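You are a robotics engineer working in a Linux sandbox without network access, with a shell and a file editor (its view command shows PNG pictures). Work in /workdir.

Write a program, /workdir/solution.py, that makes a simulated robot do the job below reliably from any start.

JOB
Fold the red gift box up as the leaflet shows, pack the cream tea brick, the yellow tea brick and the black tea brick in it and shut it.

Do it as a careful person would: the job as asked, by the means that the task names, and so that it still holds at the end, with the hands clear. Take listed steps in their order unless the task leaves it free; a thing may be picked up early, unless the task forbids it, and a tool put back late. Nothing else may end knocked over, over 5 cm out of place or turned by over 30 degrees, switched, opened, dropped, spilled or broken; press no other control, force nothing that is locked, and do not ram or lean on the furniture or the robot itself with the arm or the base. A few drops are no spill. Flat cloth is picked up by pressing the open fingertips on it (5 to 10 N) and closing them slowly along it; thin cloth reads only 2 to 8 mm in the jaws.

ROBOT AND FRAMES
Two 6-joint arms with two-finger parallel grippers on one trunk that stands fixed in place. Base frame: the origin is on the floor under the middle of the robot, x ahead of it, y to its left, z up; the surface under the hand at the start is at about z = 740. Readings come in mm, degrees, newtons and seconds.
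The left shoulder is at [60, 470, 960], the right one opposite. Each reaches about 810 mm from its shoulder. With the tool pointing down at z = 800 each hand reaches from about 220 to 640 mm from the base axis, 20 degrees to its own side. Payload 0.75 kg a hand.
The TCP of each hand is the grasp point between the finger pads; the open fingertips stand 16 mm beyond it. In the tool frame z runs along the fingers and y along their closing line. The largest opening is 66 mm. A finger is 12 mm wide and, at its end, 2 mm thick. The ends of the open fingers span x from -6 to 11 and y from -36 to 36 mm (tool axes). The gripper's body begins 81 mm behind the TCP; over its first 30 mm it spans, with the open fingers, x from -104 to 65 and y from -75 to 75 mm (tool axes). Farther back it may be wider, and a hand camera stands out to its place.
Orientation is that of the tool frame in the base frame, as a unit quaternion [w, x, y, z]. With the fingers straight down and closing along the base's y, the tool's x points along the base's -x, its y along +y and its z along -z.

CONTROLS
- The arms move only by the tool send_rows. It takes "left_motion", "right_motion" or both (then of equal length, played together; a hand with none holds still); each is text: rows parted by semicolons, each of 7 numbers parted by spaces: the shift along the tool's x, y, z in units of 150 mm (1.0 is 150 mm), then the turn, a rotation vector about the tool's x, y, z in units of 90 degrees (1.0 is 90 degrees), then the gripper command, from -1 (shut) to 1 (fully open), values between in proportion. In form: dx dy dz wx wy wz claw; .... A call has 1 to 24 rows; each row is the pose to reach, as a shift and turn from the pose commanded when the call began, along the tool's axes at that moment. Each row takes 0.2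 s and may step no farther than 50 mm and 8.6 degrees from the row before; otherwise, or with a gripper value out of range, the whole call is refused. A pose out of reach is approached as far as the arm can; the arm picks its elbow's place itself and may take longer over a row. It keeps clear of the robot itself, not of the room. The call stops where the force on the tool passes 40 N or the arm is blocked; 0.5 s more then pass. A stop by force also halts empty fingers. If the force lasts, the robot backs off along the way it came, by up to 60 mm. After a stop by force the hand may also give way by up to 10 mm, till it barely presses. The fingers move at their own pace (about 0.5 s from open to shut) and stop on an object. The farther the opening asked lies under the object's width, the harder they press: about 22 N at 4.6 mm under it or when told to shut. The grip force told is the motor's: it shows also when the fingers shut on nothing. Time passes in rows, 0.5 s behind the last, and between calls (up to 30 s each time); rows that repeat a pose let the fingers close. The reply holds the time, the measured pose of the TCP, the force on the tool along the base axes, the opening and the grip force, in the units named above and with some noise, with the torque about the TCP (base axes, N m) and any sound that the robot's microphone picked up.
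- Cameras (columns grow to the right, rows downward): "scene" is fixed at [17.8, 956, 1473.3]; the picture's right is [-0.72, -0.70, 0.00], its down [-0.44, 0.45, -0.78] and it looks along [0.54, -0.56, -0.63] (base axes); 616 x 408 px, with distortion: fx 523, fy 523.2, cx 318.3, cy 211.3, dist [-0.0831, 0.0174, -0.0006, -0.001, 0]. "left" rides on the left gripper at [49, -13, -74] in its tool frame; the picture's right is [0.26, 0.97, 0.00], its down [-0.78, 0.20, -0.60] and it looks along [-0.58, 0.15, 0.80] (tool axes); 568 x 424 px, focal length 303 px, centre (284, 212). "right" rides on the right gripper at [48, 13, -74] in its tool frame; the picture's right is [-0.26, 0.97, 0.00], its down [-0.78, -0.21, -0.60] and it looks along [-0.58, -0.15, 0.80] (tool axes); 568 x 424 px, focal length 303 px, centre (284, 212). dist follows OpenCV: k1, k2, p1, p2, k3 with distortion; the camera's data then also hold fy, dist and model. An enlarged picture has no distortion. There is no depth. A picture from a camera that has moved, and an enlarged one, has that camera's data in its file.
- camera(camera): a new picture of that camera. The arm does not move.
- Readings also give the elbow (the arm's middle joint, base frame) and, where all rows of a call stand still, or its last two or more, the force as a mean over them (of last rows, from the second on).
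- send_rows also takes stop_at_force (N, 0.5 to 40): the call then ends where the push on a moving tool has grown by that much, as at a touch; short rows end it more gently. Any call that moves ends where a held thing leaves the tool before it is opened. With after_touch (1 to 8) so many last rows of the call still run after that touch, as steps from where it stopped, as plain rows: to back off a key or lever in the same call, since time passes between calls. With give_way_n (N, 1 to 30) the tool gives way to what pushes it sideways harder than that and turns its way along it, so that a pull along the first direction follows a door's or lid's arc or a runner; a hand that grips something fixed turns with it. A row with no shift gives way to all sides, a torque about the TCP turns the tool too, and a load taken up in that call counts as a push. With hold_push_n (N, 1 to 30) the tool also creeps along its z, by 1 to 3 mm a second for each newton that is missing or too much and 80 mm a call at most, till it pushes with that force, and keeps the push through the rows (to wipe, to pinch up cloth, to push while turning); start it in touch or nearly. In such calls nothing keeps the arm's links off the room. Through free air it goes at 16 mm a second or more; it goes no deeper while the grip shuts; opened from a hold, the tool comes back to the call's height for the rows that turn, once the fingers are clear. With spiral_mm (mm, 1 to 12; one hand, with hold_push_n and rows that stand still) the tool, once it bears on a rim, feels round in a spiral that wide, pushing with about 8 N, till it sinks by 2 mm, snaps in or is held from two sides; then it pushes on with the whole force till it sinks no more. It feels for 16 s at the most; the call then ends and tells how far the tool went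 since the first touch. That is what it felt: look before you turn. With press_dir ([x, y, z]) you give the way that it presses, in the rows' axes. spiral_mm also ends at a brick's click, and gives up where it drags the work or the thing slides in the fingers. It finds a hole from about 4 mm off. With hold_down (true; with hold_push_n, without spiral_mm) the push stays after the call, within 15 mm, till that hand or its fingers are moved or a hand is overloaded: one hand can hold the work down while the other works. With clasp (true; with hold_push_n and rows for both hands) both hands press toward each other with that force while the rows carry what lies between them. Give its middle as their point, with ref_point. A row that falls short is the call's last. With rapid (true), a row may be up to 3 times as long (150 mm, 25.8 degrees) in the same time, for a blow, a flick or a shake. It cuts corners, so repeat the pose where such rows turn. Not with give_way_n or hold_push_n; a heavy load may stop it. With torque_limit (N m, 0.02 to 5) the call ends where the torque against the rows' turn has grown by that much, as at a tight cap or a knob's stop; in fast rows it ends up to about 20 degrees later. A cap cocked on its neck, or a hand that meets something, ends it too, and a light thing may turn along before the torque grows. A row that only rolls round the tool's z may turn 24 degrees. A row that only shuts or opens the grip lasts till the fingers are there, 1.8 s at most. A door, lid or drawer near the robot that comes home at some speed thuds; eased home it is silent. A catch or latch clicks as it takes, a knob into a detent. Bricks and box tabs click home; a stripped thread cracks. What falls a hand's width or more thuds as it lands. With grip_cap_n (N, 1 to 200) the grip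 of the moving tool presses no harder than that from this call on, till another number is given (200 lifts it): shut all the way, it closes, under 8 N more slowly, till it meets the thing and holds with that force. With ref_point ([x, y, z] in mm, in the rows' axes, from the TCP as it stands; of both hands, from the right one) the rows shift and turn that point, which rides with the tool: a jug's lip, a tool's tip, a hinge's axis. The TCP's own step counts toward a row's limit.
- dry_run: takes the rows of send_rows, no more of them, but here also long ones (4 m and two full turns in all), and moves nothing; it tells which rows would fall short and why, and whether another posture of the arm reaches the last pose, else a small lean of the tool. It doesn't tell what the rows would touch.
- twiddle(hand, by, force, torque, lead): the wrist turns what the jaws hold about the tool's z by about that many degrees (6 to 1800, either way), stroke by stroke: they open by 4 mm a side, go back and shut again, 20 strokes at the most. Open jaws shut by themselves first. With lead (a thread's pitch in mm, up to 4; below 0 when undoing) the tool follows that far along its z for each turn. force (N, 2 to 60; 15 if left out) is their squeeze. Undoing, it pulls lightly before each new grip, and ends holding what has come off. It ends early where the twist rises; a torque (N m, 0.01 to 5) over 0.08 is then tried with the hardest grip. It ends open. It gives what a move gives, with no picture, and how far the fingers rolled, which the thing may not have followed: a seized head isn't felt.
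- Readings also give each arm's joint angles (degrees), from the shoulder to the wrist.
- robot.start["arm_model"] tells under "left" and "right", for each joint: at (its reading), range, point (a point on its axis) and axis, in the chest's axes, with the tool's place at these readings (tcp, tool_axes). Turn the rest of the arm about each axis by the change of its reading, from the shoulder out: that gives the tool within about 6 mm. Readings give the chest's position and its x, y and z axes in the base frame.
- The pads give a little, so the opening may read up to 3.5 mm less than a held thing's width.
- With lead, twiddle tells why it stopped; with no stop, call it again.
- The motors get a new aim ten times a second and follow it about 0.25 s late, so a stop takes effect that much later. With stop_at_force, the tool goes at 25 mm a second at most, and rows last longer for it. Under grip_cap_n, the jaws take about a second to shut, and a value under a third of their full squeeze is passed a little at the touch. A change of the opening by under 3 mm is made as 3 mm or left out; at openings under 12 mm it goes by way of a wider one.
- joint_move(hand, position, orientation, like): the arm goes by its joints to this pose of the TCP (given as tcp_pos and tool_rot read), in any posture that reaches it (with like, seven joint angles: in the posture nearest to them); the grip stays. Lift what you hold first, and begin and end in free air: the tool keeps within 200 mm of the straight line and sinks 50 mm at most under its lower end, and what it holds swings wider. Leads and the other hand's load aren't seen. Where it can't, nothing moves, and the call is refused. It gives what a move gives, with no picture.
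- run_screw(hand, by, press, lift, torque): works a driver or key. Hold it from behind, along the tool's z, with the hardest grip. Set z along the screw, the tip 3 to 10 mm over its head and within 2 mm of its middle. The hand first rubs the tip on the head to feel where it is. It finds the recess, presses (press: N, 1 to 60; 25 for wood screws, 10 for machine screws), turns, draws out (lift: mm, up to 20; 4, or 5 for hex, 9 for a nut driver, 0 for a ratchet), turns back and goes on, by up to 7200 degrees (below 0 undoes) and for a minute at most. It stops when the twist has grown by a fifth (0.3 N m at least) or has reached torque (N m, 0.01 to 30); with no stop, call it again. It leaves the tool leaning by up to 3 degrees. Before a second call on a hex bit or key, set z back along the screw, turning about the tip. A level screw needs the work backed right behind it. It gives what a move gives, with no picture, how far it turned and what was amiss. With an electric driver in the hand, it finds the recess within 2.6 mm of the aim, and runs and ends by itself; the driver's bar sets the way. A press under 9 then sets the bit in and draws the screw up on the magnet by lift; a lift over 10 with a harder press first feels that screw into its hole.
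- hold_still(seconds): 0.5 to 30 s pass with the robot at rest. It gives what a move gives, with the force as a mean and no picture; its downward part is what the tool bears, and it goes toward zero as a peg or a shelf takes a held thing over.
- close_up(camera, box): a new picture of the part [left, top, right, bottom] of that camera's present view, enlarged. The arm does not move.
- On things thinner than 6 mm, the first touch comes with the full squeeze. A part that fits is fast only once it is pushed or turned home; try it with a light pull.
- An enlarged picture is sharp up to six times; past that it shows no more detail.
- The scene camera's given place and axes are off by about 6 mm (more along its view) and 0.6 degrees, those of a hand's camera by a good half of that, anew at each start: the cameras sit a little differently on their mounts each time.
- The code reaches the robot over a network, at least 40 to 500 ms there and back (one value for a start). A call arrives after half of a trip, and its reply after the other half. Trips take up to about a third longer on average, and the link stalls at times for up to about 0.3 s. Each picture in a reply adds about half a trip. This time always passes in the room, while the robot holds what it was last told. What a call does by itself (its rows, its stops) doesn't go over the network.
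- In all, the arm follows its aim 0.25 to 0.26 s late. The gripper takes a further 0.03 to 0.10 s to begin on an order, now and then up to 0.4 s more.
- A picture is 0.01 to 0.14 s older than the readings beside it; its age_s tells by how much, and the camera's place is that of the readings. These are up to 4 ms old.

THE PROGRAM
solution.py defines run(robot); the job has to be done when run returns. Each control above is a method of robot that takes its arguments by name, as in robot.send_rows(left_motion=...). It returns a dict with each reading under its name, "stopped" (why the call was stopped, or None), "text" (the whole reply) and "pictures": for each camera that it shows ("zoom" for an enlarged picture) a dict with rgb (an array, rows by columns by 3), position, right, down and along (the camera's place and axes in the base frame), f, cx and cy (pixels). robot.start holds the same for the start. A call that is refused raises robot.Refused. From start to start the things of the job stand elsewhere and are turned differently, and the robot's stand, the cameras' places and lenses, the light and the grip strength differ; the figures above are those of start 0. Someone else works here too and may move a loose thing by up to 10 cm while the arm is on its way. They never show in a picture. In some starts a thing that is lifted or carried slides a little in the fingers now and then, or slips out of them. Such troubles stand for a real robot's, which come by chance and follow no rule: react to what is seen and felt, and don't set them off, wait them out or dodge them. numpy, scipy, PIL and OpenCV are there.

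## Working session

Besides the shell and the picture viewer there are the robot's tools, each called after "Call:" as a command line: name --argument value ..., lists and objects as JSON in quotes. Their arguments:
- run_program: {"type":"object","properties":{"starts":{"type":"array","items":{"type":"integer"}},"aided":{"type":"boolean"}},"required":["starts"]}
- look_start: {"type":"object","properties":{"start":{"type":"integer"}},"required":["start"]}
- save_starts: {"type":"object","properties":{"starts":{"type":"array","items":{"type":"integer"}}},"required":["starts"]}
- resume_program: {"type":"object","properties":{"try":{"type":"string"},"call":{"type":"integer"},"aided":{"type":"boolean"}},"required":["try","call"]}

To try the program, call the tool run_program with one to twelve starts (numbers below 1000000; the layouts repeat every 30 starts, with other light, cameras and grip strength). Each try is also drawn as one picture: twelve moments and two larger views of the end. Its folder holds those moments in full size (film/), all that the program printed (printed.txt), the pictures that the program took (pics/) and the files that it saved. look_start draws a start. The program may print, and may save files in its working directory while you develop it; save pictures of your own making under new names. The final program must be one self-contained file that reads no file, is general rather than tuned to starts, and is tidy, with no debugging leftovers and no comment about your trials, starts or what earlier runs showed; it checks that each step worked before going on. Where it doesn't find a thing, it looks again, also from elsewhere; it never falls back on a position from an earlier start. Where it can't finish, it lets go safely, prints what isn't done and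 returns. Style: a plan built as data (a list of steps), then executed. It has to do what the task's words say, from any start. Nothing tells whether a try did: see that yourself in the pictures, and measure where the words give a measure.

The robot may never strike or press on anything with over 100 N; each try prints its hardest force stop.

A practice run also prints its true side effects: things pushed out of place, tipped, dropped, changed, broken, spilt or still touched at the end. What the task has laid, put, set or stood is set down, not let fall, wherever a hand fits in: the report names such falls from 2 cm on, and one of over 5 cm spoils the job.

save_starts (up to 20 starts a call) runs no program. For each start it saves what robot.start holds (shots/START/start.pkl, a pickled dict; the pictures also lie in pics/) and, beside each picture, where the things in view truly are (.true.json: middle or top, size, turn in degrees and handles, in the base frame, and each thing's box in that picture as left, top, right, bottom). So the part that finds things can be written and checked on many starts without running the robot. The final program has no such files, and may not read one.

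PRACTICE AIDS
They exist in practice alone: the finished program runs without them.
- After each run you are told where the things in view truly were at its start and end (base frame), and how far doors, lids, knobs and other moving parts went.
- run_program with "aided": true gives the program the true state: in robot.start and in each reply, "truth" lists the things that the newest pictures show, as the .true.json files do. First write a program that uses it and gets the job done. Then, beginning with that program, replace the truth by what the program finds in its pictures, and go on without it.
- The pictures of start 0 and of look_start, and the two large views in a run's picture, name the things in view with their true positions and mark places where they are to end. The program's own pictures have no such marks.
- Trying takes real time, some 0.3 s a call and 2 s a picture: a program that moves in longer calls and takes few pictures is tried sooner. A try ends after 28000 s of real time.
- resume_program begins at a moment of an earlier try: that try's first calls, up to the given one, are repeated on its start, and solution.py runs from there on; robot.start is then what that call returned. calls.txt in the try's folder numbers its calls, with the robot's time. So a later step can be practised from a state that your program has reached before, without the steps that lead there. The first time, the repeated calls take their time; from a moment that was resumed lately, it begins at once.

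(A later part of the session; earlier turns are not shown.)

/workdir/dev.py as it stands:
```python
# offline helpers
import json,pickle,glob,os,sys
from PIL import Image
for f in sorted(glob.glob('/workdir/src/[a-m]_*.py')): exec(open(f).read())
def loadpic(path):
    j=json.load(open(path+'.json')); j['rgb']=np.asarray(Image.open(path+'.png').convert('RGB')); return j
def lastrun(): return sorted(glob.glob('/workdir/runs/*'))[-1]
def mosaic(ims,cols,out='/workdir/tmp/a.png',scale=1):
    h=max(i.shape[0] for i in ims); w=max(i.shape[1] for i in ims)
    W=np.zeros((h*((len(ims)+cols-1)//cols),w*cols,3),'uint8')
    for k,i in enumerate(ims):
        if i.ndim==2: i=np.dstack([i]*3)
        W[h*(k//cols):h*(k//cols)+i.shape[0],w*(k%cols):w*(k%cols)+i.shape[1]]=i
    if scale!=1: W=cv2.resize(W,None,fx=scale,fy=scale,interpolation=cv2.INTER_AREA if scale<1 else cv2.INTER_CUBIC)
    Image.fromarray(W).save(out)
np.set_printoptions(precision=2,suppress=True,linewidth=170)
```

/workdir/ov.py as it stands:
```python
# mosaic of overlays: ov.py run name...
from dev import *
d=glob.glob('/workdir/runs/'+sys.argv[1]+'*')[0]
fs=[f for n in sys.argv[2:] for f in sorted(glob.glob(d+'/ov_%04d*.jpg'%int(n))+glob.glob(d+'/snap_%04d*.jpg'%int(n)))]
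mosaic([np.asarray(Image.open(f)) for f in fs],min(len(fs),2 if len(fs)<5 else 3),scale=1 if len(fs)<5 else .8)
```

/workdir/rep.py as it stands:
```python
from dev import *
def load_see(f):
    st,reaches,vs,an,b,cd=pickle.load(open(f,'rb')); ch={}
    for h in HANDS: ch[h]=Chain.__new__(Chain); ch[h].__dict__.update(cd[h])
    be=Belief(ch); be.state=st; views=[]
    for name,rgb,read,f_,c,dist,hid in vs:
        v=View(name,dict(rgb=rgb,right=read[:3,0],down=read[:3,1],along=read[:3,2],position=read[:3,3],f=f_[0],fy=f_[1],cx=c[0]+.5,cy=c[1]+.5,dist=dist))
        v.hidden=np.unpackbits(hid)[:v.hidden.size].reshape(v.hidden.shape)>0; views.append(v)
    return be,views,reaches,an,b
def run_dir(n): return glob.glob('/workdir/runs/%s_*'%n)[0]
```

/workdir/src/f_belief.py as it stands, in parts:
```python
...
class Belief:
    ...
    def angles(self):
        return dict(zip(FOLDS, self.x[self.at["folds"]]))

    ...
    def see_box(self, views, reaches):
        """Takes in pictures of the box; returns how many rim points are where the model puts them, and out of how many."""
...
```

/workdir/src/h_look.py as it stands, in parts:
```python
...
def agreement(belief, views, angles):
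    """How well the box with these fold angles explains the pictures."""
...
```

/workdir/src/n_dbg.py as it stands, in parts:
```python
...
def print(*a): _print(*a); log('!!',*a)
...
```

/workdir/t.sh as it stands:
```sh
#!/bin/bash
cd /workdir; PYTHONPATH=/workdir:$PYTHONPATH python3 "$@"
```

```bash
cd /workdir && cat $(ls -d runs/* | tail -1)/log.txt
```

```text
!! fold the left side up: the check shows it not done
7 fold the left side up [229 378s/59s] box [377.  -7.] -90 err [ 2.  -4.4 -2.4] -0.7 rs=11(11) ls=81(81) lfe=-12(-12) lbe=-12(-12)
!! fold the right side up: the check shows it not done
8 fold the right side up [279 447s/117s] box [380.  -8.] -90 err [ 1.9 -3.6 -1.4] -0.7 rs=82(82) rfe=-11(-11) rbe=-11(-10)
9 turn the left front ear in [302 491s/153s] box [381.  -6.] -89 err [ 2.6 -3.2 -2.3] -0.4 lfe=74(74)
10 turn the left back ear in [324 532s/187s] box [380.  -4.] -89 err [ 1.1 -2.3 -2.2] -0.9 lbe=74(75)
11 square the left back ear [344 574s/219s] box [380.  -3.] -89 err [ 0.3 -1.3 -2.2] -0.9 ls=74(75) lbe=92(92)
12 turn the right front ear in [367 618s/255s] box [381.  -4.] -89 err [ 1.4 -0.9 -2.2] -0.3 rfe=74(74)
13 turn the right back ear in [389 659s/286s] box [382.  -5.] -90 err [ 1.  -1.2 -2.1] -0.9 rbe=74(75)
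14 square the right back ear [408 705s/320s] box [383.  -6.] -90 err [ 1.8 -2.  -2.1] -1.1 rs=76(76) rbe=101(102)
15 start the front wall [444 766s/365s] box [408.  24.] 3 err [ 1.2 -2.4 -2. ] -0.4 front=7(7) rs=76(74)
16 bend the inner wall [462 800s/388s] box [407.  29.] 2 err [ 0.1 -3.5 -2. ] -1.1 top=52(53)
   [484] follow<roll_over ['stopped in row 2 (right hand): the held thing left the tool; the commanded pose is now the measured one']
!! lock the front wall: the right hand does not hold what it should (opening 14 mm)
!! lock the front wall: the box is not as it was last seen
17 lock the front wall FAILED [511 874s/462s] box [406.  19.] 2 err [ 0.9 -7.2 -2. ] -1.2 front=52(51) top=53(77) inner=59(97) rs=84(84) rfe=82(92) ls=84(85) lfe=82(89)
```

```bash
cd /workdir && cat > tr.sh <<'E'
#!/bin/bash
# tr.sh run first last [pattern]
awk -v a=$2 -v b=$3 '/^[0-9]/{n=$1} n>=a&&n<=b' /workdir/runs/$1_*/trace.txt | grep -vE "take_of_box|^[0-9]+ [0-9]+s (swing|rise|spot).*\| ?$" | grep -E "${4:-.}" | sed -E 's/^([0-9]+) [0-9]+s /\1 /; s/<[a-z_<]+//; s/ F\[[^]]*\]/'"${F:+&}"'/g' | cut -c1-170
E
chmod +x tr.sh; ./tr.sh 060 182 208; F=1 ./tr.sh 060 463 511
```

```text
182 swing l[-141 0 99] lag[1 0 1] w59.4 | rs=11 ls=11 x=373 y=-4 z=742 yaw=-89
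183 travel l[-141 1 45] lag[1 -1 1] w59.4 | 
   look l 142/151 [-0.7  1.5 -0.2]
185 sweep l[-142 -1 23] lag[2 1 1] w59.1 | 
186 sweep l[-125 5 23] lag[6 -5 1] w59.4 | 
188 travel r[16 -2 15] lag[-1 2 0] w0.0 | 
   look r 14/33 [0.  0.2 0.7]
190 hold r[18 -2 2] lag[-3 2 -1] w0.0 | x=374 y=-3 z=741
191 follow l[-115 1 36] lag[1 -1 2] w54.3 r[17 -2 2] lag[-2 2 -1] w0.0 | ls=33 y=-2
192 follow l[-114 1 37] lag[1 -1 1] w54.3 r[17 -2 2] lag[-2 2 -1] w0.0 | ls=34
193 follow l[-102 1 44] lag[1 -1 0] w34.2 r[17 -2 2] lag[-2 2 -1] w0.0 | ls=72 x=375
194 follow l[-80 -1 42] lag[-1 1 -0] w23.4 r[17 -2 2] lag[-2 1 -1] w0.0 | ls=113
195 follow l[-65 0 32] lag[2 0 -4] w23.7 r[17 -1 2] lag[-2 1 -1] w0.0 | ls=142 lfe=-14 lbe=-14 y=-1
196 follow l[-63 0 29] lag[1 0 -2] w23.7 r[16 -1 2] lag[-1 1 -1] w0.0 | ls=147 lfe=-27 lbe=-27
197 sweep l[-123 -1 89] lag[1 1 0] w23.4 r[16 -1 2] lag[-1 1 -1] w0.0 | ls=76 lfe=-12 lbe=-12
198 withdraw r[36 1 58] lag[0 -1 -1] w0.0 | y=-3 z=742
   survey lr 394/431 
   survey lr 391/426 
464 travel l[1 25 15] lag[-1 -1 0] w0.0 F[-7 5 6] | 
   look l 11/16 [0.2 1.  0.2]
466 hold l[1 24 2] lag[-1 0 -1] w0.0 F[-5 8 26] | x=408 y=30 z=741
468 travel l[1 24 2] lag[-1 0 -1] w0.0 F[-5 5 26] r[ 1 -117 43] lag[-1 0 -1] w65.7 F[0 -1 4] | 
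   look r 68/76 [-2.   2.   0.8]
470 roll_over l[0 25 2] lag[-1 0 -1] w0.0 F[-4 6 26] r[ -1 -119 22] lag[1 1 -0] w65.4 F[-11 -7 10] | 
471 roll_over l[0 25 2] lag[-1 0 -1] w0.0 F[-6 6 27] r[ 2 -81 22] lag[-2 5 -0] w65.7 F[-9 -13 11] | 
472 roll_over l[0 25 2] lag[-1 0 -1] w0.0 F[-8 8 26] r[ 0 -45 60] lag[0 3 0] w66.0 F[-12 -13 3] | front=80 top=50 rs=74 rfe=88 ls=73 lfe=89 x=409
473 follow l[0 25 2] lag[-1 0 -1] w0.0 F[-6 8 27] r[ 1 -50 60] lag[-1 1 1] w66.0 F[3 -1 4] | front=85 top=47 rfe=94 lfe=94
474 follow l[0 25 2] lag[-1 0 -1] w0.0 F[-7 8 27] r[ 0 -52 56] lag[0 -1 -2] w50.7 F[3 0 3] | front=88 top=46 rfe=98 lfe=99
475 follow l[0 25 2] lag[-1 0 -1] w0.0 F[-8 8 26] r[-1 -50 50] lag[1 0 -0] w44.7 F[0 -4 -5] | top=57 rs=76 rfe=102 ls=76 lfe=103
476 follow l[0 25 2] lag[-1 0 -1] w0.0 F[-2 4 25] r[-1 -46 44] lag[1 -1 0] w42.6 F[-9 -9 6] | front=89 top=73 inner=5 rs=83 rfe=108 ls=83 lfe=109 y=29
477 follow l[0 25 2] lag[-1 0 -1] w0.0 F[-1 3 25] r[-1 -47 35] lag[1 1 3] w42.3 F[-10 -10 7] | top=93 inner=7 rs=91 rfe=102 ls=92 lfe=103
478 follow l[0 25 2] lag[-1 0 -1] w0.0 F[-1 3 25] r[-1 -48 35] lag[1 1 3] w42.0 F[-11 -12 5] | top=94 ls=90 lfe=93
479 follow l[0 25 2] lag[-1 0 -1] w0.0 F[-2 2 25] r[-1 -47 35] lag[1 1 3] w42.0 F[-7 -7 5] | 
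480 follow l[0 25 2] lag[-1 0 -1] w0.0 F[-1 2 25] r[-1 -47 32] lag[1 0 -0] w36.6 F[-12 -12 7] | top=98 inner=15 rs=90 rfe=90 lfe=90
481 withdraw l[-1 72 53] lag[0 0 0] w0.0 F[8 -6 -7] | rfe=90 y=30
482 follow r[ 1 -45 29] lag[-1 0 -1] w38.1 F[-10 -11 7] | inner=21 y=29
483 follow r[ 1 -47 23] lag[-1 1 -2] w33.3 F[-14 -17 10] | inner=35 y=30
484 follow r[ 2 -48 19] lag[-2 -1 -5] w26.1 F[11 12 3] | inner=50 x=410 y=33
485 anchor r[ 2 -48 19] lag[0 0 -0] w26.1 F[-4 -5 -1] | x=409 y=32 z=742
486 follow r[ 2 -48 16] lag[-2 -1 -3] w26.1 F[4 3 10] | inner=52 z=741
487 follow r[ 0 -49 11] lag[0 0 2] w27.3 F[-2 -2 7] | inner=55 y=30
488 follow r[ 1 -50 10] lag[-1 -1 -4] w26.7 F[-12 -16 6] | inner=58 y=31
489 follow r[ 1 -50 10] lag[-1 -1 -4] w26.7 F[-12 -16 9] | 
490 seat_tabs r[ 2 -50 10] lag[-2 0 -3] w14.1 F[-14 -19 8] | front=90 top=69 inner=104 rs=88 ls=88 x=410 y=37 z=742
491 let_go l[-1 72 53] lag[0 0 -0] w12.0 F[1 -1 -1] | top=71 inner=109 y=39 z=741
492 withdraw l[-2 113 88] lag[1 0 10] w12.0 F[8 -4 -5] | 
494 let_go r[ 1 -51 6] lag[-1 1 1] w19.2 F[1 1 2] | front=89 top=74 inner=95 x=409 y=35 z=742
495 withdraw r[0 -42 69] lag[0 -1 -3] w19.2 F[3 5 -3] | inner=92 back=1 x=408 y=39 z=790 tilt=12
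496 rise r[-2 -44 102] lag[2 1 1] w20.1 F[18 22 -2] | inner=90 x=407 y=34 z=816 tilt=18
497 swing l[-115 212 259] lag[-1 -1 9] w65.7 F[7 -5 2] | x=406 z=817
498 swing r[-103 -124 268] lag[0 0 1] w66.0 F[8 10 5] | front=52 top=53 inner=59 back=0 rs=84 rfe=82 ls=84 lfe=82 x=407 y=22 z=742 tilt=0
   survey lr 314/416 
   survey lr 374/417 
502 travel l[-1 25 5] lag[1 -1 10] w0.0 F[-5 5 4] | 
   look l 18/31 [0.5 0.9 0.2]
504 hold l[0 23 1] lag[0 1 0] w0.0 F[-11 12 35] | x=408 y=19 z=741
505 swing r[-1 -86 104] lag[1 1 -0] w66.0 F[3 2 4] | x=409
506 travel l[1 23 1] lag[-1 1 0] w0.0 F[-9 9 33] r[0 -86 64] lag[0 0 -0] w66.0 F[3 2 4] | 
   look r 57/113 [-1.7  2.2  0.3]
508 withdraw l[-2 65 37] lag[2 -1 9] w0.0 F[7 -7 -8] | x=405 y=26 z=742
510 let_go r[0 -87 61] lag[0 1 2] w66.0 F[0 -1 4] | 
511 withdraw r[ 1 -123 109] lag[-1 -1 0] w66.0 F[10 7 -5] | 
```

```bash
cd /workdir && cut -c1-200 runs/039*/printed.txt | head -30; ls runs/039*/*.py runs/038*/*.py; tail -25 runs/039*/solution.py | cut -c1-220; echo; cut -c1-200 runs/038*/printed.txt | tail -22
```

```text
[306 485s] pre box [408, 35, 742] 1 tilt 0 front=89 top=70 inner=107 rs=88 rbe=75 ls=88 lfe=89 lbe=76
   look right 22 53 shift [-0.3  0.1 -0.1]
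  press 3 r [ -0.5 -56.   56.9] [ -0.5 -56.   56.9] w 0.0 F [-10. -13.   1.] g 22.3 | [408, 35] t0 front=90 top=70 inner=108 rs=88 rbe=76 ls=88 lfe=90 lbe=77
  press 8 r [ -1.2 -57.   53.4] [ -1.2 -57.   53.4] w 0.0 F [2. 2. 5.] g 22.2 | [408, 35] t0 
  press 14 r [ -2.  -58.   48.5] [ -2.  -58.   48.5] w 0.0 F [ 0. -0.  6.] g 22.4 | [408, 35] t0 
  press 20 r [ -2.  -58.1  48.2] [ -2.  -58.1  48.2] w 0.0 F [ -9. -13.  10.] g 22.9 | [408, 35] t0 
  press 28 r [ -2. -58.  48.] [ -2. -58.  48.] w 0.0 F [-7. -8. 16.] g 22.4 | [408, 35] t0 
  off r [  0.6 -54.1  93.5] [  0.6 -54.1  93.5] w 0.0 F [-1. -4. -7.] g 22.9 | [408, 35] t0 
[316 493s] pressed box [408, 35, 742] 1 tilt 0 front=89 top=70 inner=107 rs=88 rbe=75 ls=88 lfe=89 lbe=76
  squeeze r [  0.8 -48.6  34.5] [  0.8 -57.6  34.4] w 9.0 F [1. 2. 4.] g 9.8 | [408, 41] t0 
  down r [  0.8 -48.4  33.1] [  0.9 -57.7  33. ] w 9.3 F [-11. -13.  12.] g 10.1 | [408, 41] t0 
  open r [  1.3 -43.3  37.6] [  1.4 -63.4  37.3] w 20.1 F [ 6.  8. -6.] g 0.1 | [408, 41] t0 
  squeeze r [  0.6 -49.4  38. ] [  0.6 -58.4  37.9] w 9.0 F [15. 18. -0.] g 14.6 | [408, 41] t0 
  down r [  0.6 -49.2  35.9] [  0.6 -58.2  35.8] w 9.0 F [ 1.  2. 20.] g 15.2 | [408, 41] t0 
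  open r [ -0.3 -44.2  36.1] [ -0.3 -64.3  36. ] w 20.1 F [-2. -4. -6.] g 0.0 | [408, 40] t0 
  squeeze r [  0.3 -49.4  37.5] [  0.3 -57.5  37.5] w 8.1 F [ 3.  4. -0.] g 32.8 | [408, 41] t0 inner=110
  down r [  0.4 -48.9  34.7] [  0.4 -57.3  34.6] w 8.4 F [ 0.  0. 29.] g 33.2 | [408, 41] t0 top=78 inner=102
   [327] ['heard: click, click']
  open r [ -0.2 -43.8  35.8] [ -0.1 -64.2  35.6] w 20.4 F [-3. -4. -6.] g 0.1 | [408, 41] t0 top=80 inner=99
[329 510s] squeezed box [408, 41, 742] 2 tilt 0 front=89 top=80 inner=98 rs=88 rbe=75 ls=88 lfe=89 lbe=76
checkpoint tray call 329
runs/038_start12/solution.py
runs/039_start12/solution.py
    P=lambda zo,zi,w: (*two_tips(0,np.array([-63,zo]),np.array([-63+w,zi]),flip),np.array([0,0,-4.]))
    e=follow(rig,h,[P(9,7,25),P(8,4,25)],None,chunk=2,tries=2); save(rig,'low')
    T=B@P(8,4,25)[0]; rig.go(h,T,T,T,opening=0,push=-4*UP); st(rig,h,'shut')
    for zo,zi,w in ((6,5,18),(4,6,16),(7,6,14),(4,5,12)):
        T=B@P(zo,zi,w)[0]; rig.go(h,T,T,opening=0,push=-2*UP); st(rig,h,'roll')
    snap(rig,'shut',(0,-60,20),110); save(rig,'shut')
    if arm.width>14: return
    rig.go(h,T,T,opening=30); st(rig,h,'open'); rig.go(h,lift(T,80)); st(rig,h,'away'); snap(rig,'away',(0,-60,20),110); save(rig,'away')
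def run(robot):
    rig=load(robot,'038_start12/ck_305.pkl'); be=rig.belief; h='right'; arm=rig.arms[h]
    snap(rig,'pre',(0,-50,20),120); B=sync(rig); flip=np.sign((inv(B)@arm.tool)[1,1])
    look(rig,h,True); B=be.box
    T=B@at(axes(-UP,(0,flip,0)),np.array([0,-58,50.]))
    rig.go(h,lift(T,30),opening=0); rig.go(h,lift(T,5))
    for f in (3,8,14,20,28):
        rig.go(h,T,T,push=-f*UP); st(rig,h,'press %d'%f)
    rig.go(h,lift(T,30)); st(rig,h,'off'); snap(rig,'pressed',(0,-50,20),120)
    if rig.robot.angles()['top']<85:
        rig.go(h,lift(T,30),opening=26); T=lift(T,-28); rig.go(h,T)
        for cap in (8,16,200):
            rig.go(h,T,T,T,T,opening=0,cap=cap); st(rig,h,'squeeze')
            rig.go(h,lift(T,-4),lift(T,-4),push=-min(cap,30)*UP); st(rig,h,'down')
            rig.go(h,T,T,opening=20); st(rig,h,'open')
        rig.go(h,lift(T,70)); snap(rig,'squeezed',(0,-50,20),120)
    save(rig,'tray')

[289 467s] pre box [405, 27, 741] 1 tilt 0 front=88 top=96 inner=11 rs=90 rbe=76 ls=91 lfe=96 lbe=76
  f0 f[ -0. -12.] lag[3. 7.] r [ -1.8 -29.4  21.6] [ -1.6 -66.8  18.8] w 37.5 F [ -9. -12.   7.] g 1.0 | [405, 27] t0 front=88 top=98 inner=34 rs=90 rbe=76 ls=91 lfe=91 lbe=77
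  f0 f[ 0. -8.] lag[3. 9.] r [ -2.9 -29.1  19.6] [ -2.8 -66.9  17.3] w 37.8 F [-0. -2.  6.] g 2.1 | [405, 26] t0 
  f2 f[-0. -3.] lag[1. 3.] r [ -2.1 -31.3  17.9] [ -1.9 -64.   18. ] w 32.7 F [-12. -18.   4.] g 3.2 | [406, 29] t0 inner=42 lfe=90
  f2 f[ 1. -2.] lag[0. 3.] r [ -1.4 -30.2  18.3] [ -1.1 -63.2  18.5] w 33.0 F [-13. -18.   2.] g 3.2 | [406, 29] t0 
   [294] ['stopped in row 2 (right hand): the held thing left the tool; the commanded pose is now the measured one']
STOP
  f4 f[1. 0.] lag[-2.  1.] r [ -0.2 -33.1  12.7] [  0.  -61.9  12.7] w 28.8 F [10. 13.  2.] g 1.8 | [407, 31] t0 inner=52
  f0 f[ 0. -4.] lag[ -3. -11.] r [  1.1 -35.2  15. ] [  1.3 -59.3  18.5] w 24.3 F [-13. -20.   4.] g 4.8 | [409, 35] t2 inner=60 back=2
  f0 f[  1. -10.] lag[-4. -9.] r [  1.8 -34.6  13.7] [  1.8 -59.   17.3] w 24.6 F [-3. -5.  7.] g 5.7 | [409, 35] t1 
checkpoint low call 296
  shut r [  2.2 -41.7  18.7] [  2.1 -50.6  20.1] w 9.0 F [-6. -8.  5.] g 32.6 | [410, 42] t2 front=90 top=70 inner=110 rs=88 ls=88
  roll r [  2.  -45.5  17.8] [  2.1 -53.6  18.1] w 8.1 F [15. 20. -4.] g 33.4 | [409, 38] t1 top=71
  roll r [  1.7 -47.7  16.3] [  1.7 -55.7  15.3] w 8.1 F [13. 16. -5.] g 33.5 | [409, 37] t8 top=70 back=-0
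  roll r [  1.8 -47.8  18.6] [  1.9 -55.9  19.1] w 8.1 F [-14. -19.   2.] g 33.1 | [409, 35] t2 top=71 back=2
  roll r [  1.7 -49.3  15.9] [  1.8 -57.4  15.2] w 8.1 F [13. 16. -5.] g 32.3 | [409, 35] t6 inner=109 back=-0
[302 482s] shut box [408, 35, 748] 1 tilt 6 front=89 top=71 inner=108 rs=88 rbe=75 ls=88 lfe=89 lbe=76
checkpoint shut call 302
  open r [  2.4 -37.2  18.9] [  2.6 -67.4  15.9] w 30.3 F [ 7.  9. -6.] g 0.0 | [408, 35] t0 top=70 inner=108
  away r [  2.  -38.9  99.2] [  2.1 -69.   96.2] w 30.3 F [-3. -2. -6.] g 0.0 | [408, 35] t0 
[305 485s] away box [408, 35, 742] 1 tilt 0 front=89 top=70 inner=107 rs=88 rbe=75 ls=88 lfe=89 lbe=76
checkpoint away call 305
```

```bash
cd /workdir && ls runs/060*/see_02*.pkl | head -4; cat > tmp/r1.py <<'E'
from rep import *
f=sorted(glob.glob(run_dir('060')+'/see_02*.pkl'))[0]
be,views,reaches,an,b=load_see(f)
print(be.angles['left side'],be.see_box(views,reaches),{f:(round(float(a),1),an[f]) for f,a in be.angles.items() if abs(a)>1})
for v in views: print([int(agreement(be,[v],{**be.angles,'left side':a})) for a in range(57,100,3)])
for v in views: print([int(agreement(be,[v],{**an,'left side':a})) for a in range(57,100,3)])
E
./t.sh tmp/r1.py; ./t.sh ov.py 060 $(ls runs/060*/see_02*.pkl | head -1 | grep -o '_02[0-9]*' | tr -d _)
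```

```text
runs/060_start12/see_0204.pkl
runs/060_start12/see_0208.pkl
runs/060_start12/see_0211.pkl
runs/060_start12/see_0216.pkl
77.625 (np.int64(394), 431) {'right side': (11.2, 10.6), 'left side': (68.8, 76.5), 'left back ear': (-4.3, -11.9)}
[91, 96, 97, 103, 125, 92, 107, 131, 83, 78, 77, 77, 77, 77, 76]
[120, 118, 115, 116, 112, 110, 106, 98, 91, 84, 80, 79, 78, 78, 77]
[79, 81, 97, 99, 116, 92, 114, 155, 103, 90, 88, 86, 85, 84, 83]
[128, 131, 136, 139, 144, 144, 144, 138, 128, 119, 111, 109, 106, 103, 101]
```

View /workdir/tmp/a.png

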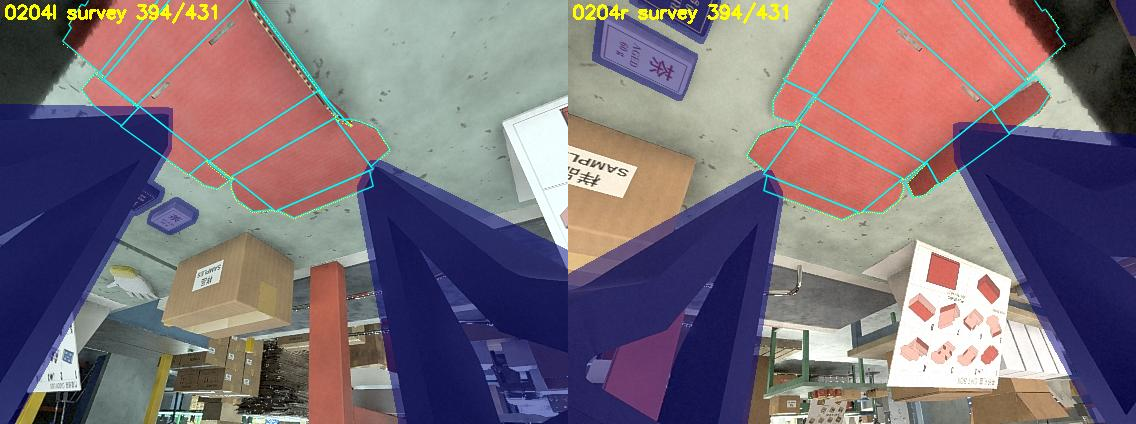

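```bash
cd /workdir && ls && wc -l src/* && cat mk.sh tr.sh t.sh ed.py
```

```text
an1.py
an2.py
an3.py
an4.py
an5.py
an6.py
an_g.py
build.sh
dev.py
dv.py
ed.py
mk.sh
old
ov.py
pics
rep.py
runs
shots
sn.py
solution.py
src
start0
t.sh
tmp
tr.sh
  106 src/a_geom.py
   85 src/b_box.py
   64 src/c_view.py
  173 src/d_fit.py
   93 src/e_arm.py
  194 src/f_belief.py
  194 src/g_rig.py
  180 src/h_look.py
  253 src/i_moves.py
  373 src/j_folds.py
  110 src/k_plan.py
  108 src/n_dbg.py
 1933 total
#!/bin/bash
# mk.sh 'args of debug()'
cd /workdir; cat src/[a-n]_*.py > solution.py; printf '\ndef run(robot):\n    debug(robot,%s)\n' "$1" >> solution.py; python3 -c "import ast;ast.parse(open('solution.py').read())"
#!/bin/bash
# tr.sh run first last [pattern]
awk -v a=$2 -v b=$3 '/^[0-9]/{n=$1} n>=a&&n<=b' /workdir/runs/$1_*/trace.txt | grep -vE "take_of_box|^[0-9]+ [0-9]+s (swing|rise|spot).*\| ?$" | grep -E "${4:-.}" | sed -E 's/^([0-9]+) [0-9]+s /\1 /; s/<[a-z_<]+//; s/ F\[[^]]*\]/'"${F:+&}"'/g' | cut -c1-170
#!/bin/bash
cd /workdir; PYTHONPATH=/workdir:$PYTHONPATH python3 "$@"
def sub(f,a,b):
    import glob
    f=glob.glob('/workdir/src/'+f+'_*.py')[0] if len(f)==1 else f
    s=open(f).read(); assert s.count(a)==1,(f,a,s.count(a)); open(f,'w').write(s.replace(a,b))
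def redef(f,name,text):
    """replaces a top-level def"""
    import glob,re
    f=glob.glob('/workdir/src/'+f+'_*.py')[0]; s=open(f).read()
    m=re.search(r'^def %s\(.*?(?=^\S|\Z)'%name,s,re.S|re.M); assert m,name
    tail=re.search(r'\n*$',m[0])[0]
    open(f,'w').write(s[:m.start()]+(text.strip('\n')+tail if text else '')+s[m.end():])
```

```bash
cd /workdir && cat src/a_*.py src/b_*.py src/c_*.py
```

```text
"""Folds the red gift box, packs the three tea bricks and shuts the lid.

The arms are soft and read some degrees off, so both are first calibrated on the flat blank, and a hand looks at
the box again just before it touches it. PLAN, at the end of the file, lists the steps; each is checked in pictures.
"""
import re
from collections import namedtuple
from functools import partial

import cv2
import numpy as np
from scipy import linalg
from scipy.spatial.transform import Rotation

U, V, UP = np.eye(3)


class Trouble(Exception):
    """Something that keeps a step from going on."""


# ---------------------------------------------------------------- rigid poses

def unit(v):
    v = np.asarray(v, float)
    return v / np.linalg.norm(v)


def rot(axis, degrees):
    return cv2.Rodrigues(unit(axis) * np.radians(degrees))[0]


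def spin(axis, degrees):
    """A turn about the x (0), y (1) or z (2) axis."""
    c, s = np.cos(np.radians(degrees)), np.sin(np.radians(degrees))
    i, j = (axis + 1) % 3, (axis + 2) % 3
    R = np.eye(3)
    R[i, i], R[i, j], R[j, i], R[j, j] = c, -s, s, c
    return R


def pose(R=None, p=(0, 0, 0)):
    T = np.eye(4)
    if R is not None:
        T[:3, :3] = R
    T[:3, 3] = p
    return T


def shift(by):
    return pose(None, by)


def inv(T):
    return pose(T[:3, :3].T, -T[:3, :3].T @ T[:3, 3])


def apply(T, points):
    return np.asarray(points, float) @ T[:3, :3].T + T[:3, 3]


def about(point, axis, degrees):
    """The motion that turns about the line through point along axis."""
    R, point = rot(axis, degrees), np.asarray(point, float)
    return pose(R, point - R @ point)


def twist(x):
    """A small motion from a shift (mm) and a rotation vector (degrees)."""
    return pose(cv2.Rodrigues(np.radians(x[3:6]))[0], x[:3])


def untwist(T):
    return np.r_[T[:3, 3], np.degrees(Rotation.from_matrix(T[:3, :3]).as_rotvec())]


def blend(A, B, s):
    turn = Rotation.from_matrix(A[:3, :3].T @ B[:3, :3]).as_rotvec()
    return pose(A[:3, :3] @ Rotation.from_rotvec(s * turn).as_matrix(), (1 - s) * A[:3, 3] + s * B[:3, 3])


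def axes(z, y):
    """Tool axes with the fingers along z that close, as nearly as may be, along y."""
    z = unit(z)
    x = unit(np.cross(y, z))
    return np.column_stack([x, np.cross(z, x), z])


def flat(x, y, yaw, z=0.0):
    return pose(rot(UP, yaw), (x, y, z))


def heading(degrees):
    return rot(UP, degrees) @ U


def bearing(v):
    return float(np.degrees(np.arctan2(v[1], v[0])))


def yaw_of(T):
    return bearing(T[:3, 0])


def wrap(degrees):
    return (degrees + 180.0) % 360.0 - 180.0


# ---------------------------------------------------------------- the box
# Box frame: origin on the table under the floor's middle, U to the right side, V to the lid.

CARD = 3.0
MID = CARD / 2


class Panel:
    """A flat piece of the blank; it turns upward about its crease, which is its outline's last edge."""

    def __init__(self, parent, outline, creases=()):
        self.parent = parent
        self.outline = np.array(outline, float)
        a, b = self.outline[-1], self.outline[0]
        self.pivot = np.r_[(a + b) / 2, MID]
        along = unit(np.r_[b - a, 0])
        out = np.cross(UP, along)
        self.out = out * np.sign(out[:2] @ (self.outline.mean(0) - a))
        self.axis = np.cross(self.out, UP)
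        self.length = float(((self.outline - a) @ self.out[:2]).max())
        self.creases = set(creases) | {len(outline) - 1}

    def edges(self):
        """Each edge's start, its run, its outward normal and whether it is a crease."""
        ring = np.c_[self.outline, np.zeros(len(self.outline))]
        runs = np.roll(ring, -1, 0) - ring
        sense = np.sign(np.cross(ring, runs)[:, 2].sum())
        return [(a, run, sense * unit(np.cross(run, UP)), k in self.creases) for k, (a, run) in enumerate(zip(ring, runs))]


def both_halves(half):
    return half + [(-x, y) for x, y in reversed(half)]


def make_panels():
    panels = {
        "floor": Panel(None, both_halves([(101.5, -61.5), (101.5, 61.5)]), (0, 1, 2)),
        "front": Panel("floor", both_halves([(102.2, -61.5), (102.2, -106.5)]), (1,)),
        "top": Panel("front", both_halves([(98.6, -106.5), (98.5, -113.3)]), (1,)),
        "inner": Panel("top", both_halves([(98.5, -113.3), (95.7, -156.8), (73, -156.8), (71.3, -159.8),
                                           (40.2, -159.8), (38.5, -156.8)])),
        "back": Panel("floor", both_halves([(101, 61.5), (101, 106.5)]), (1,)),
        "lid": Panel("back", both_halves([(97.3, 106.5), (97.3, 219.5)]), (0, 1, 2)),
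        "flap": Panel("lid", both_halves([(91.6, 219.5), (80.5, 255.7)])),
    }
    for name, s in (("right", 1), ("left", -1)):
        def mirrored(points):
            return [(s * x, y) for x, y in points]
        panels[name + " side"] = Panel(
            "floor", mirrored([(101.5, -58.2), (146, -58.2), (146, 58.2), (101.5, 58.2)]), (0, 2))
        panels[name + " front ear"] = Panel(
            name + " side", mirrored([(104.6, -58.2), (104.6, -117.1), (134.4, -117.1), (144.2, -97.2), (144.2, -58.2)]))
        panels[name + " back ear"] = Panel(
            name + " side", mirrored([(104.6, 58.2), (104.6, 110), (134.4, 110), (144.2, 90.2), (144.2, 58.2)]))
        panels[name + " wing"] = Panel(
            "lid", mirrored([(97.3, 112.6), (102.7, 112.8), (112.4, 119), (121.8, 131), (133.6, 152.3),
                             (133.6, 197.5), (97.3, 212.8)]))
    return panels


PANELS = make_panels()
FOLDS = [name for name in PANELS if name != "floor"]
MIDDLE = np.array([0.0, 48.0, 0.0])             # of the whole blank


def panel_poses(angles):
    """For each panel, the motion from its place in the flat blank to its place at these fold angles."""
    poses = {}
    for name, panel in PANELS.items():
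        poses[name] = np.eye(4) if panel.parent is None else \
            poses[panel.parent] @ about(panel.pivot, panel.axis, angles.get(name, 0.0))
    return poses


def outlines(angles):
    """The corners of each panel at these fold angles."""
    poses = panel_poses(angles)
    return [apply(poses[name], np.c_[panel.outline, np.full(len(panel.outline), MID)]) for name, panel in PANELS.items()]


def springs_back_to(angle):
    """Where a crease comes to rest after it was bent this far."""
    return max(0.575 * (angle - 14), 0.0)


# ---------------------------------------------------------------- pictures

RED = 0.3                                       # the least redness of the box's faces


class View:
    """One picture with its lens; `read` is the camera's pose as the robot gives it."""

    def __init__(self, name, picture):
        self.name = name
        self.rgb = np.asarray(picture["rgb"])[..., :3]
        given = np.column_stack([picture["right"], picture["down"], picture["along"]])
        left, _, right = np.linalg.svd(given)
        self.read = pose(left @ right, picture["position"])
        self.f = np.array([picture["f"], picture.get("fy", picture["f"])], float)
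        self.centre = np.array([picture["cx"], picture["cy"]], float) - 0.5
        self.dist = picture.get("dist")
        self.height, self.width = self.rgb.shape[:2]
        self.hidden = np.zeros((self.height, self.width), bool)
        self.smooth = cv2.GaussianBlur(self.rgb.astype(np.float32), (0, 0), 0.8)
        self.redness = (self.smooth[..., 0] - self.smooth[..., 1:].max(2)) / (self.smooth[..., 0] + 8)

    def project(self, points):
        """Pixels of points that are given in the camera's frame."""
        xy = points[..., :2] / np.maximum(points[..., 2:], 1.0)
        if self.dist is not None:
            k1, k2, p1, p2, k3 = self.dist
            x, y = xy[..., 0], xy[..., 1]
            r2 = np.minimum(x * x + y * y, 1.5)
            gain = 1 + r2 * (k1 + r2 * (k2 + r2 * k3))
            xy = np.stack([x * gain + 2 * p1 * x * y + p2 * (r2 + 2 * x * x),
                           y * gain + p1 * (r2 + 2 * y * y) + 2 * p2 * x * y], -1)
        return xy * self.f + self.centre

    def shows(self, pixels, margin=2):
        x, y = pixels[..., 0], pixels[..., 1]
        inside = (x >= margin) & (x < self.width - 1 - margin) & (y >= margin) & (y < self.height - 1 - margin)
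        return inside & ~self.hidden[np.clip(y, 0, self.height - 1).astype(int), np.clip(x, 0, self.width - 1).astype(int)]

    @staticmethod
    def sample(image, pixels):
        return cv2.remap(image, np.float32(pixels), None, cv2.INTER_LINEAR, borderMode=cv2.BORDER_REPLICATE)

    def chart(self, camera, plane, radius, cell):
        """The pixels of a square grid round the origin of a plane, and which of them are in sight."""
        steps = np.arange(-radius, radius + cell / 2, cell)
        grid = np.stack(np.meshgrid(steps, steps, [0.0]), -1)[:, :, 0]
        seen = apply(inv(camera) @ plane, grid)
        pixels = self.project(seen)
        return pixels, self.shows(pixels) & (seen[..., 2] > 30)

    def hide(self, camera, hulls, margin=5):
        """Marks what these convex bodies cover."""
        mask = np.zeros(self.hidden.shape, np.uint8)
        for hull in hulls:
            seen = apply(inv(camera), hull)
            near, far = seen[seen[:, 2] < 8], seen[seen[:, 2] >= 8]
            cuts = [a + (b - a) * (8 - a[2]) / (b[2] - a[2]) for a in near for b in far]
            if len(far):
                pixels = np.clip(self.project(np.vstack([far] + cuts)), -20000, 20000)
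                cv2.fillConvexPoly(mask, cv2.convexHull(np.int32(pixels)), 1)
        self.hidden |= cv2.dilate(mask, np.ones((2 * margin + 1,) * 2, np.uint8)) > 0
```

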